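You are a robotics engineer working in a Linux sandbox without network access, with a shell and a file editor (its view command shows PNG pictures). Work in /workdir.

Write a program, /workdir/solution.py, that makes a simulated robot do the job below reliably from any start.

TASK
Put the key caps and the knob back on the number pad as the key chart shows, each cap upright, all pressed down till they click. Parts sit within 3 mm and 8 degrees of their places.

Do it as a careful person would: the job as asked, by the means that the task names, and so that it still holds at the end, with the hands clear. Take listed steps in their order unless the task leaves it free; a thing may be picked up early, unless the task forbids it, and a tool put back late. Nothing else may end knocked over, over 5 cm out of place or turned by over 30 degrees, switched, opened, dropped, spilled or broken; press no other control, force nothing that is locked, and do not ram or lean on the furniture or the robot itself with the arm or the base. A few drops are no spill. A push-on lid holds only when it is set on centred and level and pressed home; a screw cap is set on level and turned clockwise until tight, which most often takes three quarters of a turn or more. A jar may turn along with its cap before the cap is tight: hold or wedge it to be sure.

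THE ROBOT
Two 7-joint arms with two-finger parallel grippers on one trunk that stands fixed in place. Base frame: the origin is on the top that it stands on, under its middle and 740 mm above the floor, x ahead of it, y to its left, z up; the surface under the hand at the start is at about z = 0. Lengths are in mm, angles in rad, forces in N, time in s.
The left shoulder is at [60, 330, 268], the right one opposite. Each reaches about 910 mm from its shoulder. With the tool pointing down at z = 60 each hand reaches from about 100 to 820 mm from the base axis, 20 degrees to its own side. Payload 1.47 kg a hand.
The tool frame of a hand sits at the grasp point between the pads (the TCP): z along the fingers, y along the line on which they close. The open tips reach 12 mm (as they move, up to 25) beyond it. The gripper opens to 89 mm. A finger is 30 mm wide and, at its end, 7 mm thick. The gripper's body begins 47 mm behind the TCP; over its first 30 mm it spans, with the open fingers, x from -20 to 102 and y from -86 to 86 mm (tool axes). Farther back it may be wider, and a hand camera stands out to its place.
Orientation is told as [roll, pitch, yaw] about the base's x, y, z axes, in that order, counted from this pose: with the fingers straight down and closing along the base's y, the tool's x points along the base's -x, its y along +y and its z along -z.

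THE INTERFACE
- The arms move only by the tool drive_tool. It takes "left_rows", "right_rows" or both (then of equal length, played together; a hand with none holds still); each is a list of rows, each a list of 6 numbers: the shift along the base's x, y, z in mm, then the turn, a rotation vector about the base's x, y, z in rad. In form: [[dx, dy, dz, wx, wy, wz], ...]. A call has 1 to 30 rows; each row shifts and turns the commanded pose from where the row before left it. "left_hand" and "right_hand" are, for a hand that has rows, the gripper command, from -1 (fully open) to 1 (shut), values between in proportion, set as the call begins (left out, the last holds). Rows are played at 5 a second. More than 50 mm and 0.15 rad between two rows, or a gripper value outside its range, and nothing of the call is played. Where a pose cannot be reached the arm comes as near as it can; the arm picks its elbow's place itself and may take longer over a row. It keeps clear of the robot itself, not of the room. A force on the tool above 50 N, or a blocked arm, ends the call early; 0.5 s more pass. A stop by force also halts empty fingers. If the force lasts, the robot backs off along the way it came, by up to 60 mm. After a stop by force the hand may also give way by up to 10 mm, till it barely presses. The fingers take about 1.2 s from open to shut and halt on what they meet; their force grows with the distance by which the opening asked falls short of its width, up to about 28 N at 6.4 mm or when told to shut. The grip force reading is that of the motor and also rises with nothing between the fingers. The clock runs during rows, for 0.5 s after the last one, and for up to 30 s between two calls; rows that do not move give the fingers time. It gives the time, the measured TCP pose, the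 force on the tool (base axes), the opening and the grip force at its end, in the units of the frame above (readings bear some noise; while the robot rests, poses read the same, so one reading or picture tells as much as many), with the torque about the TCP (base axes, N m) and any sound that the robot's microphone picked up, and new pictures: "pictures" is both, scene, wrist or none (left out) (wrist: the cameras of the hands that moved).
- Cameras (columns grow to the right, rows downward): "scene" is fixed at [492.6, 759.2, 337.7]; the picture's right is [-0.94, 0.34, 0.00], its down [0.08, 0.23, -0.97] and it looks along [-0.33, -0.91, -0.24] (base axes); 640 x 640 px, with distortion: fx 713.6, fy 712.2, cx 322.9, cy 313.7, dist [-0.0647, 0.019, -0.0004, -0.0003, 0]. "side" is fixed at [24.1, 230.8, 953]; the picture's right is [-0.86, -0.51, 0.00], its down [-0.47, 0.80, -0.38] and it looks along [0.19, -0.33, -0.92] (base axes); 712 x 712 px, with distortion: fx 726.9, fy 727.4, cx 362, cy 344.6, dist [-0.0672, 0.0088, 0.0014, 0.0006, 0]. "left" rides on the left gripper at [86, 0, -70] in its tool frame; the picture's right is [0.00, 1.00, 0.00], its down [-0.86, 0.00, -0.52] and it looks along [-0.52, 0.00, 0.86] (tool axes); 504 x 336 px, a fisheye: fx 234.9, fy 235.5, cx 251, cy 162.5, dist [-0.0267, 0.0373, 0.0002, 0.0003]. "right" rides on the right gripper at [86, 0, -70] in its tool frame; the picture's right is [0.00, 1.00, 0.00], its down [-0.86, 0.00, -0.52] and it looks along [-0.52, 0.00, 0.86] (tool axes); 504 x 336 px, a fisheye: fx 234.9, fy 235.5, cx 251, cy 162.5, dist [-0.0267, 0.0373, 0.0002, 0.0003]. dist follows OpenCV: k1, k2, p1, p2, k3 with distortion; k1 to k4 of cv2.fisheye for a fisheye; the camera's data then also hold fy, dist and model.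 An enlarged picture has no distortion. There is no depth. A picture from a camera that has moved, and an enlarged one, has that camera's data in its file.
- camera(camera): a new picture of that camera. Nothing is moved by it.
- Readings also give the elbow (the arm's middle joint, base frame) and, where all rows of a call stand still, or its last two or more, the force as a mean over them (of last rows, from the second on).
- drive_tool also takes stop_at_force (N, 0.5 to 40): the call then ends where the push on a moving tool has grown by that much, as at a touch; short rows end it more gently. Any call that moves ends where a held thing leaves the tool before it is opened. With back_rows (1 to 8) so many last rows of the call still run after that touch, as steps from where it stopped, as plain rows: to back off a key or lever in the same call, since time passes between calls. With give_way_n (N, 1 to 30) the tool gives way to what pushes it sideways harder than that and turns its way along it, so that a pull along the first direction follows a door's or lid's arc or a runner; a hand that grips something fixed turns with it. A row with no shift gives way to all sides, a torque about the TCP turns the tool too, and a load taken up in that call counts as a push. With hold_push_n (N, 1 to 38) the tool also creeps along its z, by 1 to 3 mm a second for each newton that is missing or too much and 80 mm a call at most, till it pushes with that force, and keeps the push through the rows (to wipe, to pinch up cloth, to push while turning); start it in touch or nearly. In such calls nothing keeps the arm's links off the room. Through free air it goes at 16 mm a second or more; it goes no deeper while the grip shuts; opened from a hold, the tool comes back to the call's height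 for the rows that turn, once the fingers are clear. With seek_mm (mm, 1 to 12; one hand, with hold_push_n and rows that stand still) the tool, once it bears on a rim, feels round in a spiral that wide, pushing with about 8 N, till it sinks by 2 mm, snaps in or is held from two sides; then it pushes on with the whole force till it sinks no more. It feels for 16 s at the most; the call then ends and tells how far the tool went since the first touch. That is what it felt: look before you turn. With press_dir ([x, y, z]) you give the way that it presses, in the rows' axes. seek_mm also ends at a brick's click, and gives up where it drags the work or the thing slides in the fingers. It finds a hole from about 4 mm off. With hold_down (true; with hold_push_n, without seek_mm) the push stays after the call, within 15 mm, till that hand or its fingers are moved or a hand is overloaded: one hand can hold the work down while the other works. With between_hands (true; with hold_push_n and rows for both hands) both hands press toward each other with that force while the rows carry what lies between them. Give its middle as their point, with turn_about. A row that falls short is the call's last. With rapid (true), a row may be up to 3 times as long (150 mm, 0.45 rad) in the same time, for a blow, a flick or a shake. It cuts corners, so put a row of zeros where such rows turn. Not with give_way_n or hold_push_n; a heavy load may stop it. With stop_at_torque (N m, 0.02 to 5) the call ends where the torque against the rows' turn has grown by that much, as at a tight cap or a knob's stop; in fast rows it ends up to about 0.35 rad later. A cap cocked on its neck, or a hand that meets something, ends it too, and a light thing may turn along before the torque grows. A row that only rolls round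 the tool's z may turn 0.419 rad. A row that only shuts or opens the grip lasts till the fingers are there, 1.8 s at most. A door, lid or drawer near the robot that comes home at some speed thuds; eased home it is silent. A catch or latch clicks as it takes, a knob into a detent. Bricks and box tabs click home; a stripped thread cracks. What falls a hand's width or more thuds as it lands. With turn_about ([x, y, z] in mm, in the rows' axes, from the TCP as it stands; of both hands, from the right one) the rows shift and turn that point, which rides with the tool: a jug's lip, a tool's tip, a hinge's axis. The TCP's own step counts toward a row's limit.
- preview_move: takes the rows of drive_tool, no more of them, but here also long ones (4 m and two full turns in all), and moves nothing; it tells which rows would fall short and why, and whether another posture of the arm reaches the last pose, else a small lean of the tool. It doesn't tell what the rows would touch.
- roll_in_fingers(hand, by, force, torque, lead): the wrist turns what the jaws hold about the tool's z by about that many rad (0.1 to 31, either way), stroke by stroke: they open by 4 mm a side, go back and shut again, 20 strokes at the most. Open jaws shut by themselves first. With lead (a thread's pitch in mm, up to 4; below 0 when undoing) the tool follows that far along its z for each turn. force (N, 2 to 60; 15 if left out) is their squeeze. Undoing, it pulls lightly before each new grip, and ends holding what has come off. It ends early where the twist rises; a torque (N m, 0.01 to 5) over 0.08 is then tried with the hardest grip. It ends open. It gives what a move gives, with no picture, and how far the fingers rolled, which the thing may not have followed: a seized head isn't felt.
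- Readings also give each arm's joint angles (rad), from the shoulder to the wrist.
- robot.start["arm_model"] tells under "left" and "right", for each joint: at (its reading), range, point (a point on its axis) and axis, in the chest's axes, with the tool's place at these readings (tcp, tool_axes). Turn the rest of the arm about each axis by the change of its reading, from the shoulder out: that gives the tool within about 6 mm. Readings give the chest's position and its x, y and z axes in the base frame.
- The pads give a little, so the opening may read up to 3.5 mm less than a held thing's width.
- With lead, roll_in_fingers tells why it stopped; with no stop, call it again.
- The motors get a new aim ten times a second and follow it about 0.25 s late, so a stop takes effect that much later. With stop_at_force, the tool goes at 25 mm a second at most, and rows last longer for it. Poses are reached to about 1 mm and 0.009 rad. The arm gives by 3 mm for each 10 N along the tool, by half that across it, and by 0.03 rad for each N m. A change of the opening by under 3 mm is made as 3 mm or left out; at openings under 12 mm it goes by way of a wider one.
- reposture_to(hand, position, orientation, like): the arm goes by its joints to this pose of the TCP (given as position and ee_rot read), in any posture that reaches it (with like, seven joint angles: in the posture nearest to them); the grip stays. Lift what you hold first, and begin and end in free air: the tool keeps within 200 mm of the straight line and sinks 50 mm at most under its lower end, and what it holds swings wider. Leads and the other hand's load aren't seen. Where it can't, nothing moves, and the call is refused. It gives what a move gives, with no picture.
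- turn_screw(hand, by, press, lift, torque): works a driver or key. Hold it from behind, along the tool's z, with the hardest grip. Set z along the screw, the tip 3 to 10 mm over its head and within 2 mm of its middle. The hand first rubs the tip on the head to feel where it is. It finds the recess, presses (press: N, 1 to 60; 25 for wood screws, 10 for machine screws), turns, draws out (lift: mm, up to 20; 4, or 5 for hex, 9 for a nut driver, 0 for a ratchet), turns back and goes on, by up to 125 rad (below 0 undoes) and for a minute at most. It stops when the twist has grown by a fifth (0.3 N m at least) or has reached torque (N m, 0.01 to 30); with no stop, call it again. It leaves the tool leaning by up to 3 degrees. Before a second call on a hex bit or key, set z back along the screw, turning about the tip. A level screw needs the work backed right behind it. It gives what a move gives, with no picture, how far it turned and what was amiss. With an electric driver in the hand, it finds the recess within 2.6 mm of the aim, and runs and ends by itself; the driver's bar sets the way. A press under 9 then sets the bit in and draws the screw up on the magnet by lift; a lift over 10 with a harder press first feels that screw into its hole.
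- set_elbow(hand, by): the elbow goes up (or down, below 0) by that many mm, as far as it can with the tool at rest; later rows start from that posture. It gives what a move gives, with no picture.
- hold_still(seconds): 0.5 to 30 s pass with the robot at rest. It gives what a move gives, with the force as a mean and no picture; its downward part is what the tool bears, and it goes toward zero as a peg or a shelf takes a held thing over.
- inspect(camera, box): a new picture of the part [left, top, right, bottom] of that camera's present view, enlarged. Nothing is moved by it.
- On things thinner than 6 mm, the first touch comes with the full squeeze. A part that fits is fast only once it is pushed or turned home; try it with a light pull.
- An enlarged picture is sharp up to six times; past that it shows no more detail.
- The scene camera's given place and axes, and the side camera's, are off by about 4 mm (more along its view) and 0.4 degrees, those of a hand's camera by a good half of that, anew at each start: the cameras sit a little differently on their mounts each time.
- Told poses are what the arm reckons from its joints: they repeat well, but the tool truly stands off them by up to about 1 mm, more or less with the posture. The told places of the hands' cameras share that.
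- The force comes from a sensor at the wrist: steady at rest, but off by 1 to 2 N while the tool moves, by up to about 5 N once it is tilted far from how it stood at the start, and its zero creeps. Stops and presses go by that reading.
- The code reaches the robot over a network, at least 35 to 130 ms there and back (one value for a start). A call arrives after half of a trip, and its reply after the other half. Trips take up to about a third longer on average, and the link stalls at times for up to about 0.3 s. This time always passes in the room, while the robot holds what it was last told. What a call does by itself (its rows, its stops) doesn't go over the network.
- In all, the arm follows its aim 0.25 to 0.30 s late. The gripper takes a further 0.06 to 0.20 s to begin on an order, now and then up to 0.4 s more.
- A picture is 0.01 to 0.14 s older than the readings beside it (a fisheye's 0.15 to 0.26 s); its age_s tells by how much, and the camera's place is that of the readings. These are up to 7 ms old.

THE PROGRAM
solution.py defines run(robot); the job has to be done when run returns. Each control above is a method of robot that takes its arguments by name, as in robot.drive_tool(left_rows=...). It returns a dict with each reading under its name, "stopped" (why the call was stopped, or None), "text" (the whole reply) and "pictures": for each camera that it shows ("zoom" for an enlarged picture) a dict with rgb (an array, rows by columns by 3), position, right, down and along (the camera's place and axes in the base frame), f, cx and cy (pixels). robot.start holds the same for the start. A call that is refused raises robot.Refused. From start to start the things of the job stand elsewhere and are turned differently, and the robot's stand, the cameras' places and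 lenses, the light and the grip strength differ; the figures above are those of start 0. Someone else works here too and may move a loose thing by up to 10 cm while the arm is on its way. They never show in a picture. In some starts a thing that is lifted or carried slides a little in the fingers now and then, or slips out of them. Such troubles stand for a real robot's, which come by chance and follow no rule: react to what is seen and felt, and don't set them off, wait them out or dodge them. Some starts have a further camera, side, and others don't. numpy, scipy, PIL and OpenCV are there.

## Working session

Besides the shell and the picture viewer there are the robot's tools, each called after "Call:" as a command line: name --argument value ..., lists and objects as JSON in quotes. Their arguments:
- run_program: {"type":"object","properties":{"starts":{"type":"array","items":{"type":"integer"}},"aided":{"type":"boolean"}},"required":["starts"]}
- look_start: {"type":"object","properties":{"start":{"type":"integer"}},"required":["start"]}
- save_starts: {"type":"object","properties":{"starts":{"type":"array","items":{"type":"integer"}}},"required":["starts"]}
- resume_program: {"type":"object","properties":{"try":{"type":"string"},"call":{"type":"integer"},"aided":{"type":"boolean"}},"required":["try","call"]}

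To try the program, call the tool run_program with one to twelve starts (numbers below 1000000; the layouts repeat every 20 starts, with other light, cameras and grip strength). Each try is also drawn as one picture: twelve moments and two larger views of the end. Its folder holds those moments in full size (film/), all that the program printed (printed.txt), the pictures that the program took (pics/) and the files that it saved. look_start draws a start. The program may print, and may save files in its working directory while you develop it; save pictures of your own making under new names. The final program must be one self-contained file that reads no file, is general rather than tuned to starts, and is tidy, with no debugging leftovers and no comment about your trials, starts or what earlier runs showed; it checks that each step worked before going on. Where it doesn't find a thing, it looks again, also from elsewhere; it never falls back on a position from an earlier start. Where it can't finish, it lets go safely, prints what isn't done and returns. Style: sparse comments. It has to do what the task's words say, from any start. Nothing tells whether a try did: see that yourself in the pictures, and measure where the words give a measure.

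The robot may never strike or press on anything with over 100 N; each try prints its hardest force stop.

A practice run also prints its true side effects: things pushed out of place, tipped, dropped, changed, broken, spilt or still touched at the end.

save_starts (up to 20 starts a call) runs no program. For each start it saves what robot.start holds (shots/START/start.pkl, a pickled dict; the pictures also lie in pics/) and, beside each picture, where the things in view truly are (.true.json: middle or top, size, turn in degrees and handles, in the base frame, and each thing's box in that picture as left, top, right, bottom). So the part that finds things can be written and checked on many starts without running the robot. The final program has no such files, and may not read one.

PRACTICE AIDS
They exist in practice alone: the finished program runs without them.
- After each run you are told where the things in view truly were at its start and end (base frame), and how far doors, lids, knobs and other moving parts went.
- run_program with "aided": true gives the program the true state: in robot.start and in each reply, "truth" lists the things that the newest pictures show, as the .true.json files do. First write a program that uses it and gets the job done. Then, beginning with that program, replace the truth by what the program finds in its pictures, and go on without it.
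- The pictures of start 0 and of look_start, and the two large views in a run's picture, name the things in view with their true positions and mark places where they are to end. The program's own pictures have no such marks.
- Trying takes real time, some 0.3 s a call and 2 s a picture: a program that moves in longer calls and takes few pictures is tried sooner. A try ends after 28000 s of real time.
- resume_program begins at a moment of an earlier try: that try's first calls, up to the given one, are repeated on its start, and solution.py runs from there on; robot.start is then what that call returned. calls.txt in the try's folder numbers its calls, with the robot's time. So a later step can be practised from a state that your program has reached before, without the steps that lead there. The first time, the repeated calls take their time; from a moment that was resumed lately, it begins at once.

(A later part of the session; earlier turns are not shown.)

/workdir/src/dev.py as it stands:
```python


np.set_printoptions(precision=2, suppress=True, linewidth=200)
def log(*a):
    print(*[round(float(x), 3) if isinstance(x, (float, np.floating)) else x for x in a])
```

View /workdir/tmp/a.png

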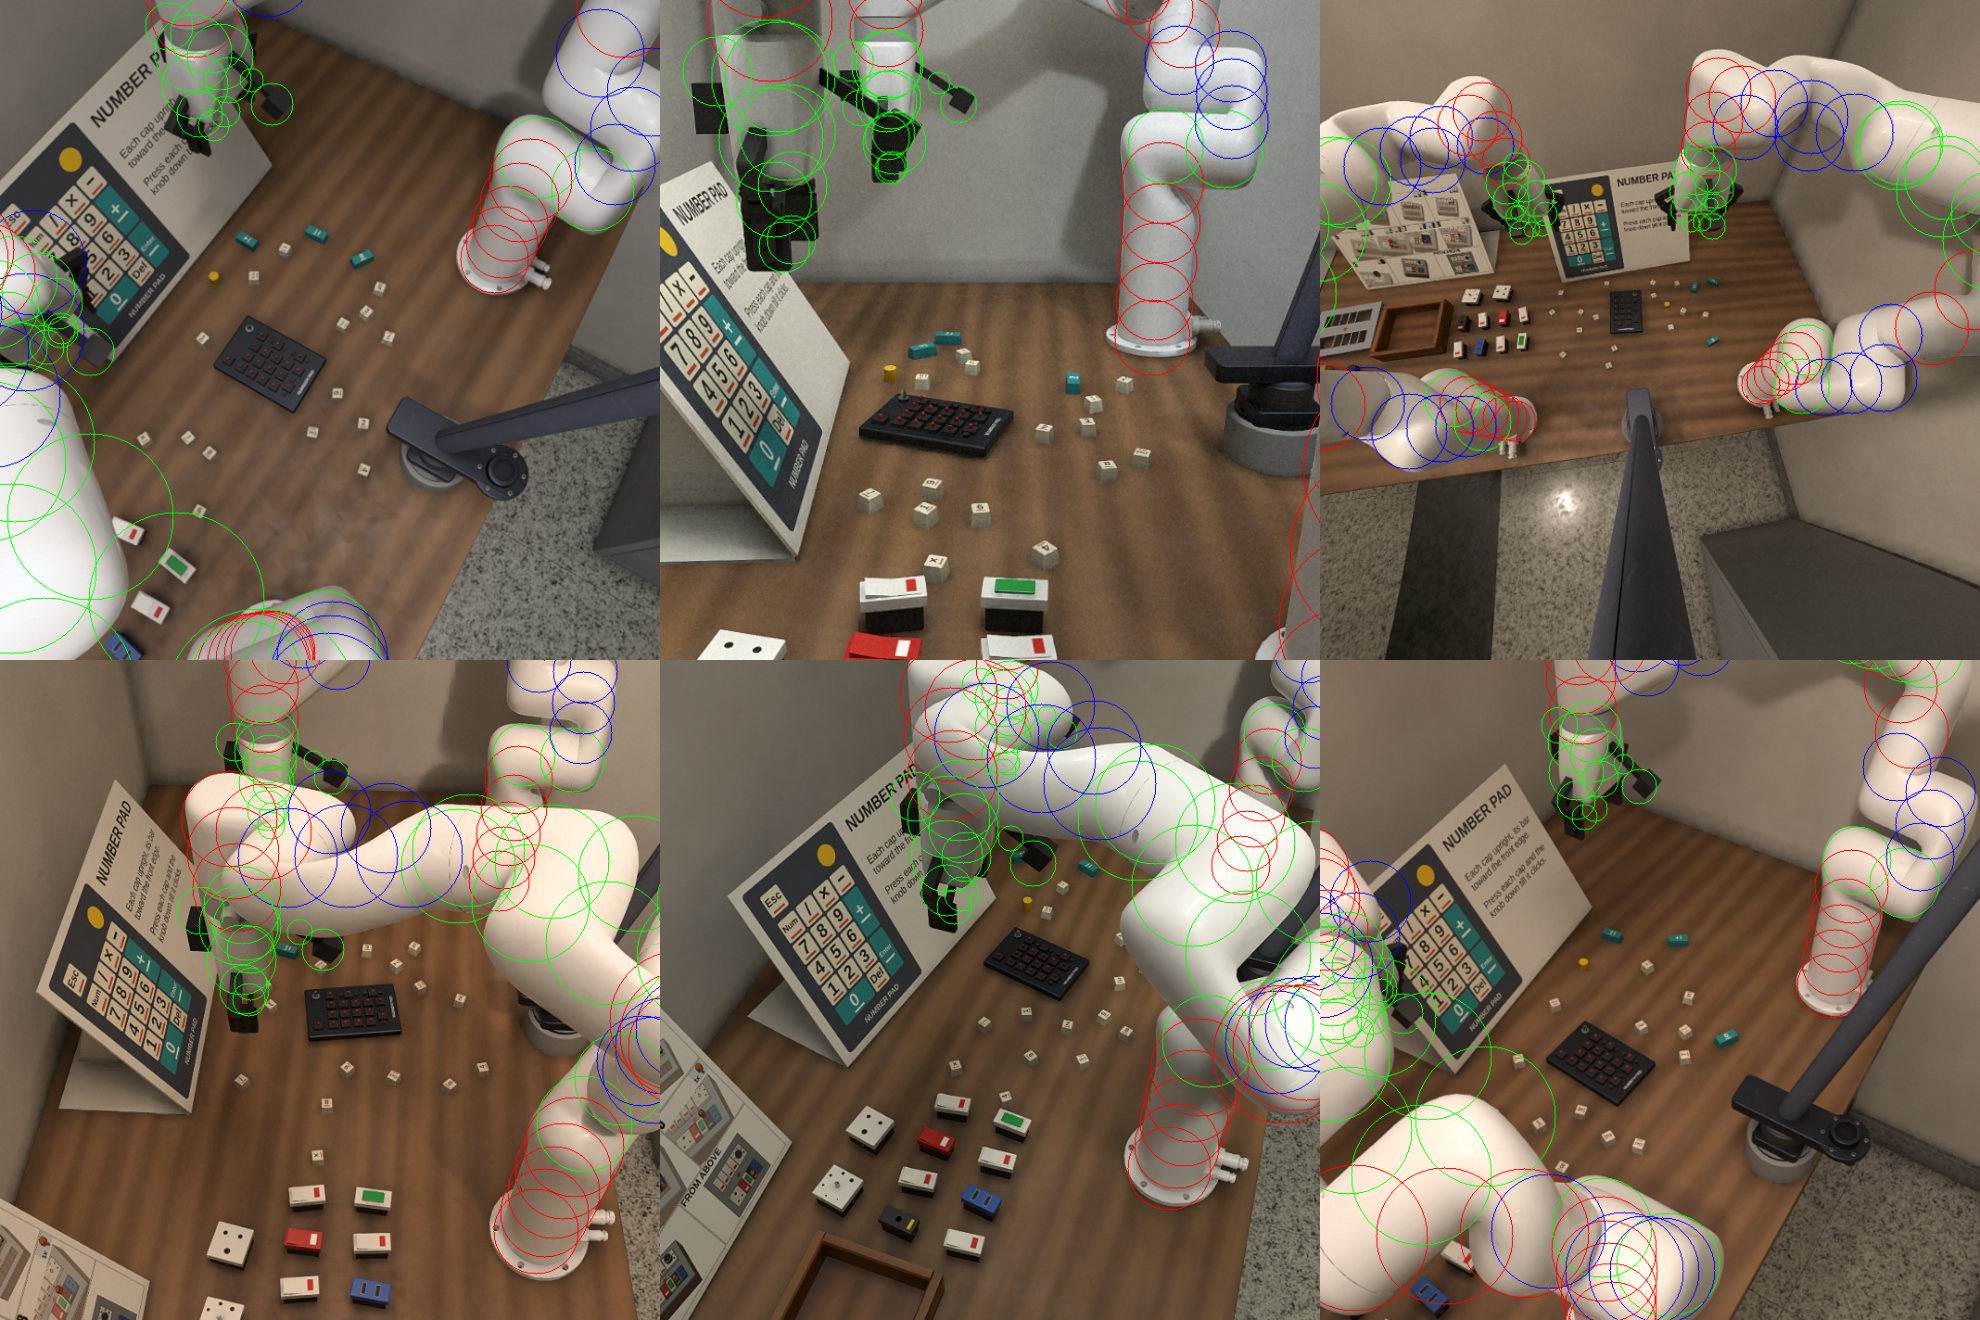

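```bash
cd /workdir && ls && wc -l src/* && cat build.py && cat src/a_head.py | cut -c1-200
```

```text
base_explore.py
build.py
build1.sh
exp1.py
exp2.py
exp3.py
exp_common.py
lib1.py
lib1g.py
pics
runs
shots
show.py
solution.py
src
start0
tmp
tools_montage.py
   86 src/a_head.py
  256 src/b_vision.py
  201 src/c_arm.py
  430 src/d_job.py
    5 src/dev.py
  978 total
import sys,re
files=['a_head','b_vision','c_arm','d_job']
s=''.join(open(f'src/{f}.py').read() for f in files).replace('@@GLYPHS@@',open('tmp/glyphs.txt').read().strip())
mode=sys.argv[1] if len(sys.argv)>1 else 'dev'
if mode=='final':
    s=''.join(l for l in s.splitlines(True) if not l.rstrip().endswith('#D'))
else:
    s+=open('src/dev.py').read()
    if len(sys.argv)>2: s+=open(sys.argv[2]).read()
open('solution.py','w').write(s)
"""Puts the key caps and the knob back on the number pad. Lengths are in mm, angles in rad."""
import base64
import zlib

import cv2
import numpy as np
from scipy.optimize import least_squares, linear_sum_assignment, minimize
from scipy.spatial import cKDTree
from scipy.spatial.transform import Rotation

# A cap's or the pad's own axes: x to the right of the lettering, y toward its top.
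PITCH = 19.2
USUAL_CELLS = {
    'Esc': (0, 3.156), 'Num': (0, 2), '/': (1, 2), 'x': (2, 2), '-': (3, 2),
    '7': (0, 1), '8': (1, 1), '9': (2, 1), '4': (0, 0), '5': (1, 0), '6': (2, 0),
    '1': (0, -1), '2': (1, -1), '3': (2, -1), 'Del': (2, -2),
    '+': (3, 0.5), 'Enter': (3, -1.5), '0': (0.5, -2), 'knob': (3, 3.156)}
USUAL = {n: np.array([(c - 1.5) * PITCH, r * PITCH, 0]) for n, (c, r) in USUAL_CELLS.items()}
CAPS = [n for n in USUAL if n != 'knob']
TEAL = ('+', 'Enter', '0')
SIZE = {n: np.array([18., 18, 14]) for n in CAPS}
SIZE.update({'+': np.array([18, 37.2, 14]), 'Enter': np.array([18, 37.2, 14]),
             '0': np.array([37.2, 18, 14]), 'knob': np.array([16., 16, 18])})
PAD_SIZE, PAD_MIDDLE = np.array([96., 142]), np.array([0, 6.2, 0])
STEM_Z, SEAT_Z = 19.8, 18.1
CARD_LEFT, CARD_RIGHT, CARD_HIGH, CARD_LEAN = -109, 313, 300, 0.525
DIAGRAM_UP, DIAGRAM_SCALE = 137, 1.947

# The lettering of CAPS: 26 x 36 pixels each, 3 pixels a mm, 8 grey levels.
GLYPHS = """
@@GLYPHS@@
"""

CAMERA_AT = np.array([86., 0, -70])
CAMERA_AXES = np.array([[0, 1, 0], [-0.8548, 0, -0.519], [-0.519, 0, 0.8548]]).T
UP = np.array([0, 0, 1.])
RES = 6


class Trouble(Exception):
    """A step didn't work out."""


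def rotv(w):
    return Rotation.from_rotvec(w).as_matrix()


def rotz(a):
    return rotv(np.multiply.outer(a, UP))


def rotvec(R):
    return Rotation.from_matrix(R).as_rotvec()


def heading(R):
    return np.arctan2(R[1, 0], R[0, 0])


def wrap(a):
    return (a + np.pi) % (2 * np.pi) - np.pi


def tool_axes(yaw, pitch=0.):
    return rotz(yaw) @ rotv([0, pitch + np.pi, 0])


def at_height(p, z):
    return np.array([p[0], p[1], z], float)


def grid(half_x, half_y, res):
    x, y = (np.arange(-round(h * res), round(h * res) + 1) / res for h in (half_x, half_y))
    u, v = np.meshgrid(x, -y)
    return np.stack([u, v, 0 * u], -1)


def blur(image, sigma):
    return cv2.GaussianBlur(np.ascontiguousarray(image, np.float32), (0, 0), sigma)


def unit_rows(a):
    a = a - a.mean(-1, keepdims=True)
    return a / (np.linalg.norm(a, axis=-1, keepdims=True) + 1e-6)
```

```bash
cd /workdir && cat src/b_vision.py
```

```text
# ---------------------------------------------------------------- seeing

class View:
    """A hand camera's picture; offset corrects the camera's place, in tool axes."""

    def __init__(self, picture, offset=np.zeros(3)):
        self.rgb = picture['rgb']
        self.R = np.array([picture['right'], picture['down'], picture['along']], float).T
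        self.tool = self.R @ CAMERA_AXES.T
        self.eye = np.array(picture['position'], float) + self.tool @ offset
        self.focal = np.array([picture['f'], picture.get('fy', picture['f'])])
        self.centre = np.array([picture['cx'], picture['cy']])
        self.fisheye = picture['dist'] if picture.get('model') == 'fisheye' else None

    def project(self, points):
        c = (np.asarray(points, float) - self.eye) @ self.R
        if self.fisheye is None:
            return c[..., :2] / np.maximum(c[..., 2:], 1e-3) * self.focal + self.centre
        r = np.linalg.norm(c[..., :2], axis=-1, keepdims=True) + 1e-9
        t = np.arctan2(r, c[..., 2:])
        t = t * (1 + sum(k * t ** (2 * i + 2) for i, k in enumerate(self.fisheye)))
        return c[..., :2] / r * t * self.focal + self.centre

    def sample(self, points):
        u = self.project(points).astype(np.float32)
        return cv2.remap(self.rgb, u[..., 0], u[..., 1], cv2.INTER_LINEAR).astype(np.float32)

    def shows(self, points, margin=0):
        u = self.project(points)
        return np.all((u >= margin) & (u < np.array(self.rgb.shape[1::-1]) - 1 - margin), axis=-1)

    def before_fingers(self, points, slope=0.82):
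        ray = (points - self.eye) @ self.tool
        return -ray[..., 0] < slope * ray[..., 2]

    def slide(self, point, z):
        """The point at height z on the line of sight through point."""
        ray = point - self.eye
        return self.eye + ray * (z - self.eye[2]) / ray[2]


FACE = grid(9, 9, RES)
LEGEND = (abs(FACE[..., 0]) <= 6) & (abs(FACE[..., 1]) <= 6.2)


def make_templates():
    raw = zlib.decompress(base64.b85decode(''.join(GLYPHS.split())))
    glyphs = np.frombuffer(raw, np.uint8).reshape(len(CAPS), 26, 36).astype(np.float32) / 7
    u, v = FACE[..., 0].astype(np.float32), FACE[..., 1].astype(np.float32)
    bar = np.clip((4.2 - abs(u)) * RES + 0.5, 0, 1) * np.clip((0.63 - abs(v + 4.76)) * RES + 0.5, 0, 1)
    return {n: cv2.remap(g, u * 3 + 17.5, (5.5 - v) * 3, cv2.INTER_CUBIC)
            + blur(bar, 0.6) * (1 if n in TEAL else 0.87) for n, g in zip(CAPS, glyphs)}


TEMPLATE = make_templates()
COARSE = {n: unit_rows(blur(t, 3)[18:-18:3, 18:-18:3].ravel()) for n, t in TEMPLATE.items()}


def ink(rgb, teal, res):
    """Contrast of thin strokes against the face that they are printed on."""
    disc = cv2.getStructuringElement(cv2.MORPH_ELLIPSE, (int(3.6 * res) | 1,) * 2)
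    soft = blur(rgb, 0.25 * res)
    if teal:
        face = cv2.morphologyEx(soft, cv2.MORPH_OPEN, disc)
        return (rgb[..., 0] - face[..., 0]) / (face[..., 1] + 4)
    face = cv2.morphologyEx(soft[..., 1].copy(), cv2.MORPH_CLOSE, disc)
    return (face - rgb[..., 1]) / (face + 4)


def search_legend(view, names, R, t, reach, turns=(0.,)):
    """For each name (all of one colour) the best (score, name, axes, place), best first."""
    half = 8 + 1.42 * (6 + reach)
    image = blur(ink(view.sample(grid(half, half, 4) @ R.T + t), names[0] in TEAL, 4), 1.4)
    patch, shifts = grid(6 + reach, 6 + reach, 2), grid(reach, reach, 2).reshape(-1, 3)
    templates = np.array([COARSE[n] for n in names]).T
    scores = []
    for a in turns:
        u = (patch @ rotz(a).T * [4, -4, 0] + len(image) // 2).astype(np.float32)
        turned = cv2.remap(image, u[..., 0], u[..., 1], cv2.INTER_LINEAR)
        windows = np.lib.stride_tricks.sliding_window_view(turned, (25, 25)).reshape(-1, 625)
        scores.append(unit_rows(windows) @ templates)
    scores = np.array(scores)
    found = []
    for i, name in enumerate(names):
        a, s = np.unravel_index(np.argmax(scores[..., i]), scores.shape[:2])
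        axes = R @ rotz(turns[a])
        found.append((scores[a, s, i], name, axes, t + axes @ shifts[s]))
    return sorted(found, key=lambda f: -f[0])


def fit_legend(view, name, R, t, tilt=1e-4, rise=1e-3):
    """Refines the pose of a cap's top; tilt and rise say how far it may leave its plane."""
    points, moved, score = FACE[LEGEND], np.zeros(6), 0.
    prior = np.array([3, 3, rise, tilt, tilt, 0.2]) ** -2.
    for sigma in (0.7, 0.5, 0.3, 0.3, 0.25, 0.25):
        image = blur(ink(view.sample(FACE @ R.T + t), name in TEAL, RES), sigma * RES)
        model = blur(TEMPLATE[name], sigma * RES)
        seen, wanted = unit_rows(image[LEGEND]), unit_rows(model[LEGEND])
        score = seen @ wanted
        if score < 0.2:
            break
        mean = (image / image[LEGEND].std() + model / model[LEGEND].std()) / (2 * len(points) ** 0.5)
        down, right = (g[LEGEND] for g in np.gradient(mean, 1 / RES))
        ray = points - (view.eye - t) @ R
        slope = np.stack([right, -down, (down * ray[:, 1] - right * ray[:, 0]) / ray[:, 2]], 1)
        J = np.c_[slope, np.cross(points, slope)]
        J -= J.mean(0) + np.outer(wanted, wanted @ J)
        miss = wanted - seen
        weight = len(points) / ((3 * np.linalg.norm(miss) + 0.06) * sigma * RES) ** 2
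        step = np.linalg.solve(J.T @ J * weight + np.diag(prior), J.T @ miss * weight - prior * moved)
        moved += step
        R, t = R @ rotv(step[3:]), t + R @ step[:3]
    return score, name, R, t


def read_cap(view, teal, R, t, reach, turns=(0.,)):
    """(score, name, axes, place) of the legend that fits best near t."""
    names = [n for n in CAPS if (n in TEAL) == teal]
    rough = search_legend(view, names, R, t, reach, turns)
    fits = [fit_legend(view, *f[1:]) for f in rough[:4] if f[0] > max(0.5, rough[0][0] - 0.15)]
    return max(fits, key=lambda f: f[0], default=(0., None, R, t))


def is_yellow(rgb):
    return (rgb[..., 1] - rgb[..., 2] > 0.5 * (rgb[..., 1] + rgb[..., 2]) + 5) & (rgb[..., 0] > rgb[..., 1])


def blobs(mask, points, res):
    """(area, middle) of each patch of the mask."""
    count, labels = cv2.connectedComponents(mask.astype(np.uint8))
    sizes = np.bincount(labels.ravel()) / res ** 2
    return [(sizes[k], points[labels == k].mean(0)) for k in range(1, count) if sizes[k] > 5]


def find_knob(view, top, reach):
    """The middle of the top of an upright knob near top."""
    points = grid(reach + 20, reach + 20, 3) + top - 9 * UP
    for area, middle in blobs(is_yellow(blur(view.sample(points), 1.5)), points, 3):
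        if 150 < area < 600 and np.linalg.norm(middle[:2] - top[:2]) < reach:
            return middle + 9 * UP
    return None


def scan_table(view, points, res):
    """What isn't bare table, and (score, name, axes, top) of the parts among it."""
    rgb = blur(view.sample(points), 0.7 * res)
    shown = view.shows(points, 2) & view.before_fingers(points)
    logs = np.log(rgb + 6)
    warmth = logs[..., 0] - logs[..., 2]
    hue = logs[..., 0] - logs[..., 1]
    blue = np.clip(rgb[..., 2], 0, 255).astype(np.uint8)
    pale = rgb[..., 2] > 1.5 * cv2.medianBlur(blue, int(56 * res) | 1) + 4
    teal, yellow = hue < -0.3, is_yellow(rgb)
    wood = np.percentile(warmth[shown], 80)
    foreign = (pale | yellow | (warmth < 0.4 * wood) | (hue > wood + 0.2)) & shown
    kernel = np.ones((int(3 * res) | 1,) * 2, np.uint8)
    parts = [(1., 'knob', np.eye(3), view.slide(middle, 9) + 9 * UP)
             for area, middle in blobs(yellow & shown, points, res) if 150 < area < 650]
    for mask, is_teal, low, high in ((pale & (hue > -0.1), False, 100, 700), (teal, True, 300, 1400)):
        mask = cv2.morphologyEx((mask & shown).astype(np.uint8), cv2.MORPH_CLOSE, kernel)
        for area, middle in blobs(mask, points, res):
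            if low < area < high:
                parts.append(read_cap(view, is_teal, np.eye(3), middle, 7, np.radians(np.arange(0, 360, 10))))
    return foreign, shown, parts


def find_stem(view, t, reach):
    points = grid(reach + 5, reach + 5, 5) + t
    rgb = blur(view.sample(points), 1)
    red = rgb[..., 0] - rgb[..., 1:].max(-1) > 0.4 * (rgb[..., 0] + 10)
    stems = [m for area, m in blobs(red, points, 5) if 7 < area < 40 and np.linalg.norm(m - t) < reach]
    return min(stems, key=lambda m: np.linalg.norm(m - t), default=None)


def fit_pad(view, pad, places, seated, reach, spread):
    """Fits the pad's [x, y, z, yaw] to its bare stems and seated caps; also names those that agree."""
    R, names, model, rays = rotz(pad[3]), [], [], []
    for name in CAPS:
        local = places[name] + UP * (SEAT_Z + SIZE[name][2] if name in seated else STEM_Z)
        t = pad[:3] + R @ local
        if not view.shows(t, 20):
            continue
        if name in seated:
            score, _, _, t = fit_legend(view, *search_legend(view, [name], R, t, reach)[0][1:])
            t = t if score > 0.86 else None
        else:
            t = find_stem(view, t, reach)
        if t is not None:
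            names.append(name), model.append(local), rays.append(t - view.eye)
    if not names:
        return pad, []
    model, rays = np.array(model), np.array(rays)

    def misses(v):
        d = model @ rotz(v[3]).T + v[:3] - view.eye
        return d[:, :2] - rays[:, :2] * d[:, 2:] / rays[:, 2:]

    guess = pad - np.r_[np.median(misses(pad), axis=0), 0, 0]
    fit = least_squares(lambda v: np.r_[misses(v).ravel(), 0.25 * (v - pad)[2:] / spread], guess,
                        loss='soft_l1', f_scale=0.3, x_scale=[1, 1, 1, 0.02]).x
    return fit, [n for n, e in zip(names, misses(fit)) if np.linalg.norm(e) < 1.2]


def card_axes(yaw, lean=CARD_LEAN):
    return rotz(yaw) @ rotv([np.pi / 2 - lean, 0, 0])


def find_chart(view):
    """The key chart's (score, [x, y, yaw, lean, lift]); x, y is the point of its foot under the diagram."""
    res = 0.2
    points = grid(110, 150, res) + [0, 150, 0]
    local = (points - [0, DIAGRAM_UP, 0]) / DIAGRAM_SCALE
    model = np.full(points.shape, 200, np.float32)
    model[np.all(abs(local - PAD_MIDDLE)[..., :2] < PAD_SIZE / 2, -1)] = 55, 60, 70
    for name, place in USUAL.items():
        colour = (200, 160, 25) if name == 'knob' else (30, 125, 120) if name in TEAL else (170, 160, 140)
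        model[np.all(abs(local - place)[..., :2] < SIZE[name][:2] / 2 - 0.5, -1)] = colour
    model = blur(model, 0.7)

    def picture(v, where):
        return blur(view.sample((where + [0, v[4], 0]) @ card_axes(v[2], v[3]).T + [v[0], v[1], 0]), 0.7)

    def match(image):
        return cv2.matchTemplate(image, model, cv2.TM_CCOEFF_NORMED)[0]

    strip, best = grid(510, 150, res) + [0, 150, 0], (-1, None)
    for x in range(350, 680, 10):
        for yaw in np.arange(-0.5, 0.51, 0.1) - np.pi / 2:
            scores = match(picture([x, 0, yaw, CARD_LEAN, 0], strip))
            if scores.max() > best[0]:
                foot = np.array([x, 0, 0]) + rotz(yaw)[:, 0] * (np.argmax(scores) / res - 400)
                best = scores.max(), np.array([foot[0], foot[1], yaw, CARD_LEAN, 0])
    simplex = best[1] + np.r_[np.zeros((1, 5)), np.diag([5, 5, 0.05, 0.03, 3])]
    fit = minimize(lambda v: -match(picture(v, points))[0] + (v[4] / 100) ** 2, best[1], method='Nelder-Mead',
                   options={'initial_simplex': simplex, 'maxfev': 300})
    return -fit.fun, fit.x


def diagram_points(chart, local):
    card = np.asarray(local) * DIAGRAM_SCALE + [0, DIAGRAM_UP + chart[4], 0]
    return card @ card_axes(chart[2], chart[3]).T + [chart[0], chart[1], 0]


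def read_chart(view, chart):
    """The mean match, and the place on the pad that the chart gives each part."""
    scores = np.full((len(CAPS), len(CAPS)), -1.)
    for i, cell in enumerate(CAPS):
        alike = [n for n in CAPS if np.array_equal(SIZE[n], SIZE[cell])]
        for scale in (1.1, 1.2, 1.3):
            axes = card_axes(chart[2], chart[3]) * DIAGRAM_SCALE * scale
            for score, name, _, _ in search_legend(view, alike, axes, diagram_points(chart, USUAL[cell]), 2):
                scores[i, CAPS.index(name)] = max(score, scores[i, CAPS.index(name)])
    cells, caps = linear_sum_assignment(scores + 0.1 * np.eye(len(CAPS)), maximize=True)
    return scores[cells, caps].mean(), dict(USUAL, **{CAPS[n]: USUAL[CAPS[c]] for c, n in zip(cells, caps)})
```

```bash
cd /workdir && cat src/c_arm.py; cat src/dev.py
```

```text
# ---------------------------------------------------------------- the arms

# Spheres round the right arm, upright with all joints at 0: link, from, to, radius, count.
LINKS = [(0, (0, 0, 0), (0, 0, 220), 55, 5), (1, (0, 0, 268), (0, 75, 268), 50, 2),
         (2, (0, 80, 310), (0, 70, 400), 48, 3), (2, (0, 0, 410), (0, 0, 410), 48, 1),
         (3, (0, 0, 460), (52, -65, 561), 50, 3), (4, (52, 0, 561), (52, 60, 561), 48, 2),
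         (4, (20, 50, 620), (-25, 10, 740), 46, 3), (4, (20, -30, 620), (-25, -10, 740), 46, 3),
         (5, (-25, 0, 790), (-25, -20, 903), 45, 3), (5, (-25, 35, 830), (-25, 55, 903), 40, 2),
         (6, (-63, 0, 903), (-101, 0, 903), 45, 2), (6, (-101, 0, 945), (-101, 0, 990), 45, 2)]
# Spheres round the gripper, in tool axes: middle and radius.
GRIPPER = np.array([(0, 12, 5, 20), (0, -12, 5, 20), (0, 30, -35, 28), (0, -30, -35, 28), (0, 25, -78, 38),
                    (0, -25, -78, 38), (0, 15, -120, 42), (0, -15, -120, 42), (-42, 0, -125, 26),
                    (86, 0, -72, 24), (62, 0, -98, 14)], float)
JOINT_LOW = np.array([-2.6, -1.7, -2.5, 0.5, -2.5, -1.3, -2.5])
JOINT_HIGH = np.array([2.6, 1.7, 2.5, 2.85, 2.5, 2.7, 2.5])


def tip_reach(gap):
    """How far the finger tips stand beyond the TCP at this opening."""
    return np.sqrt(53 ** 2 - ((gap - 19) / 2) ** 2) - 28


class Model:
    """Kinematics of one arm, for many postures at a time."""

    def __init__(self, start, side):
        told = start['arm_model'][side]
        chest, origin = np.array(start['chest axes']), np.array(start['chest position'])
        self.at = np.array(told['at'])
        self.point = np.array(told['point']) @ chest + origin
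        self.axis = np.array(told['axis']) @ chest
        self.axis /= np.linalg.norm(self.axis, axis=1, keepdims=True)
        self.tcp = np.array(told['tcp']) @ chest + origin
        self.tool = rotv(rotvec((np.array(told['tool_axes']) @ chest).T))
        self.base = at_height(self.point[0], 0)
        R, t = self.frames(np.zeros((1, 7)))
        balls = [(k, (self.base + p * [1, -np.sign(self.base[1]), 1] - t[0, k]) @ R[0, k], r)
                 for k, a, b, r, n in LINKS for p in np.linspace(a, b, n)]
        balls += [(7, self.tcp + self.tool @ g[:3], g[3]) for g in GRIPPER]
        self.link, self.middle, self.radius = (np.array(column) for column in zip(*balls))

    def frames(self, q):
        turns = rotv((self.axis * (q - self.at)[..., None]).reshape(-1, 3)).reshape(-1, 7, 3, 3)
        R, t = np.tile(np.eye(3), (len(q), 8, 1, 1)), np.zeros((len(q), 8, 3))
        for i in range(7):
            R[:, i + 1] = R[:, i] @ turns[:, i]
            t[:, i + 1] = t[:, i] + (R[:, i] - R[:, i + 1]) @ self.point[i]
        return R, t

    def pose(self, q):
        R, t = self.frames(q)
        return R[:, 7] @ self.tcp + t[:, 7], R[:, 7] @ self.tool

    def spheres(self, q):
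        R, t = self.frames(q)
        return np.einsum('nsij,sj->nsi', R[:, self.link], self.middle) + t[:, self.link]

    def step(self, q, p, axes, free=np.ones(7)):
        """The least joint motion toward a pose, as the arm itself makes it."""
        R, t = self.frames(q)
        tcp = R[:, 7] @ self.tcp + t[:, 7]
        axis = np.einsum('nkij,kj->nki', R[:, :7], self.axis)
        arm = tcp[:, None] - np.einsum('nkij,kj->nki', R[:, :7], self.point) - t[:, :7]
        J = np.concatenate([np.cross(axis, arm) / 1000, axis], -1) * free[:, None]
        miss = np.c_[(p - tcp) / 1000, rotvec(axes @ (R[:, 7] @ self.tool).transpose(0, 2, 1))]
        dq = (J @ np.linalg.solve(J.transpose(0, 2, 1) @ J + 1e-5 * np.eye(6), miss[..., None]))[..., 0]
        return q + dq / np.maximum(1, abs(dq).max(1, keepdims=True) / 0.7)

    def bearing(self, p):
        return np.arctan2(p[..., 1] - self.base[1], p[..., 0] - self.base[0])

    def solve(self, p, axes, swivel):
        """Postures with the third joint at swivel, and whether they reach the poses."""
        q = np.tile([0, 0.1, 0, 2.0, 0, 1.04, 0], (len(p), 1))
        q[:, 0], q[:, 2] = np.sign(self.axis[0, 2]) * self.bearing(p) - swivel, swivel
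        roll = self.pose(q)[1].transpose(0, 2, 1) @ axes
        q[:, 6] = np.arctan2(roll[:, 1, 0], roll[:, 0, 0]) * np.sign(self.axis[6] @ self.tool[:, 2])
        for _ in range(12):
            q = self.step(q, p, axes, np.array([1, 1, 0, 1, 1, 1, 1.]))
        return wrap(q), np.linalg.norm(self.pose(q)[0] - p, axis=1) < 0.5

    def twist(self, start, yaw, end, end_yaw):
        """The turn from yaw to end_yaw that doesn't pass the last joint's stop."""
        a, b = self.bearing(start), self.bearing(end)
        return b + (end_yaw - b) % (2 * np.pi) - a - (yaw - a) % (2 * np.pi)


class Hand:
    """Moves, touches and pictures of one arm."""

    def __init__(self, robot, side):
        self.robot, self.side = robot, side
        self.model = Model(robot.start, side)
        self.reply = robot.start
        self.offset = np.zeros(3)
        self.touches = []
        self.clicked = False

    def reading(self, name):
        return np.array(self.reply[f'{self.side}_{name}'], float)

    @property
    def position(self):
        return self.reading('position')

    @property
    def axes(self):
        return Rotation.from_euler('xyz', self.reading('ee_rot')).as_matrix() @ tool_axes(0.)

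    @property
    def yaw(self):
        return self.reading('ee_rot')[2]

    @property
    def joints(self):
        return self.reading('joint angles')

    @property
    def gap(self):
        return float(self.reading('finger_gap'))

    @property
    def tips(self):
        return self.position[2] - tip_reach(self.gap)

    @property
    def table(self):
        """The height of the table as this arm reckons it."""
        return float(np.median(self.touches)) if self.touches else 0.

    def drive(self, rows, gap=None, **options):
        """Plays the rows; tells whether they were stopped."""
        if gap is not None:
            options[f'{self.side}_hand'] = float(np.clip(1 - 2 * gap / 88.7, -1, 1))
        for i in range(0, len(rows), 30):
            options[f'{self.side}_rows'] = np.array(rows[i:i + 30], float).tolist()
            self.reply = self.robot.drive_tool(**options)
            self.clicked |= any(line.startswith('heard') and ('snap' in line or 'click' in line)
                                for line in self.reply['text'].splitlines())
            if self.reply['stopped'] or 'heard' in self.reply['text']:  #D
                log('   ', [l[:160] for l in self.reply['text'].splitlines() if l.startswith(('heard', 'stopped'))], self.position)  #D
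            if self.reply['stopped']:
                return True
        return False

    def move(self, p, turn=None, gap=None, pace=30, **options):
        """A straight move; with turn, the tool also yaws by that much and is set level."""
        shift = np.asarray(p, float) - self.position
        count = int(max(1, np.ceil(np.linalg.norm(shift) / pace), np.ceil(abs(turn or 0) / 0.13)))
        rows = np.tile(np.r_[shift, 0, 0, turn or 0] / count, (count, 1))
        if turn is not None:
            rows[0, 3:5] = np.clip(rotvec(tool_axes(self.yaw) @ self.axes.T)[:2], -0.04, 0.04)
        if self.drive(np.r_[rows, np.zeros((1, 6))], gap, **options):
            raise Trouble(self.reply['stopped'])

    def rise(self, z, gap=None, pace=30):
        if self.position[2] < z - 1:
            self.move(at_height(self.position, z), gap=gap, pace=pace)
        elif gap is not None:
            self.grip(gap)

    def grip(self, gap):
        self.drive(np.zeros((2 + int(abs(gap - self.gap) / 12), 6)), gap)

    def feel_down(self, slow, fast=0.):
        """Sinks by at most fast + slow, till the tool touches something."""
        steps = []
        for way, pace in ((fast, 4), (slow, 0.7)):
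            count = int(np.ceil(way / pace))
            steps += [[0, 0, -way / count, 0, 0, 0] for _ in range(count)]
        return self.drive(steps + [[0] * 6], stop_at_force=3)

    def reposture(self, q):
        p, axes = (a[0] for a in self.model.pose(q[None]))
        angles = Rotation.from_matrix(axes @ tool_axes(0.).T).as_euler('xyz')
        try:
            self.reply = self.robot.reposture_to(hand=self.side, position=p.tolist(),
                                                 orientation=angles.tolist(), like=q.tolist())
        except self.robot.Refused as refusal:
            raise Trouble(str(refusal))
        if abs(self.joints - q).max() > 0.1:  #D
            log('   reposture off', q, self.joints)  #D
        if self.reply['stopped'] or np.linalg.norm(self.position - p) > 10:
            raise Trouble(self.reply['stopped'] or 'the arm fell short')

    def look(self):
        return View(self.robot.camera(camera=self.side)['pictures'][self.side], self.offset)

    def zoom(self, points):
        """An enlarged picture that takes in the points."""
        right, down, along = (self.axes @ CAMERA_AXES).T
        lens = View(dict(self.robot.start['pictures'][self.side], right=right, down=down, along=along,
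                         position=self.position + self.axes @ CAMERA_AT), self.offset)
        u = lens.project(np.reshape(points, (-1, 3)))
        size = np.array(lens.rgb.shape[1::-1])
        half = int(np.clip(np.ptp(u, axis=0).max() / 2 + 1, 42, size.min() // 2))
        middle = np.clip(np.round((u.min(0) + u.max(0)) / 2), half, size - half)
        box = [int(b) for b in np.r_[middle - half, middle + half]]
        return View(self.robot.inspect(camera=self.side, box=box)['pictures']['zoom'], self.offset)




np.set_printoptions(precision=2, suppress=True, linewidth=200)
def log(*a):
    print(*[round(float(x), 3) if isinstance(x, (float, np.floating)) else x for x in a])
```

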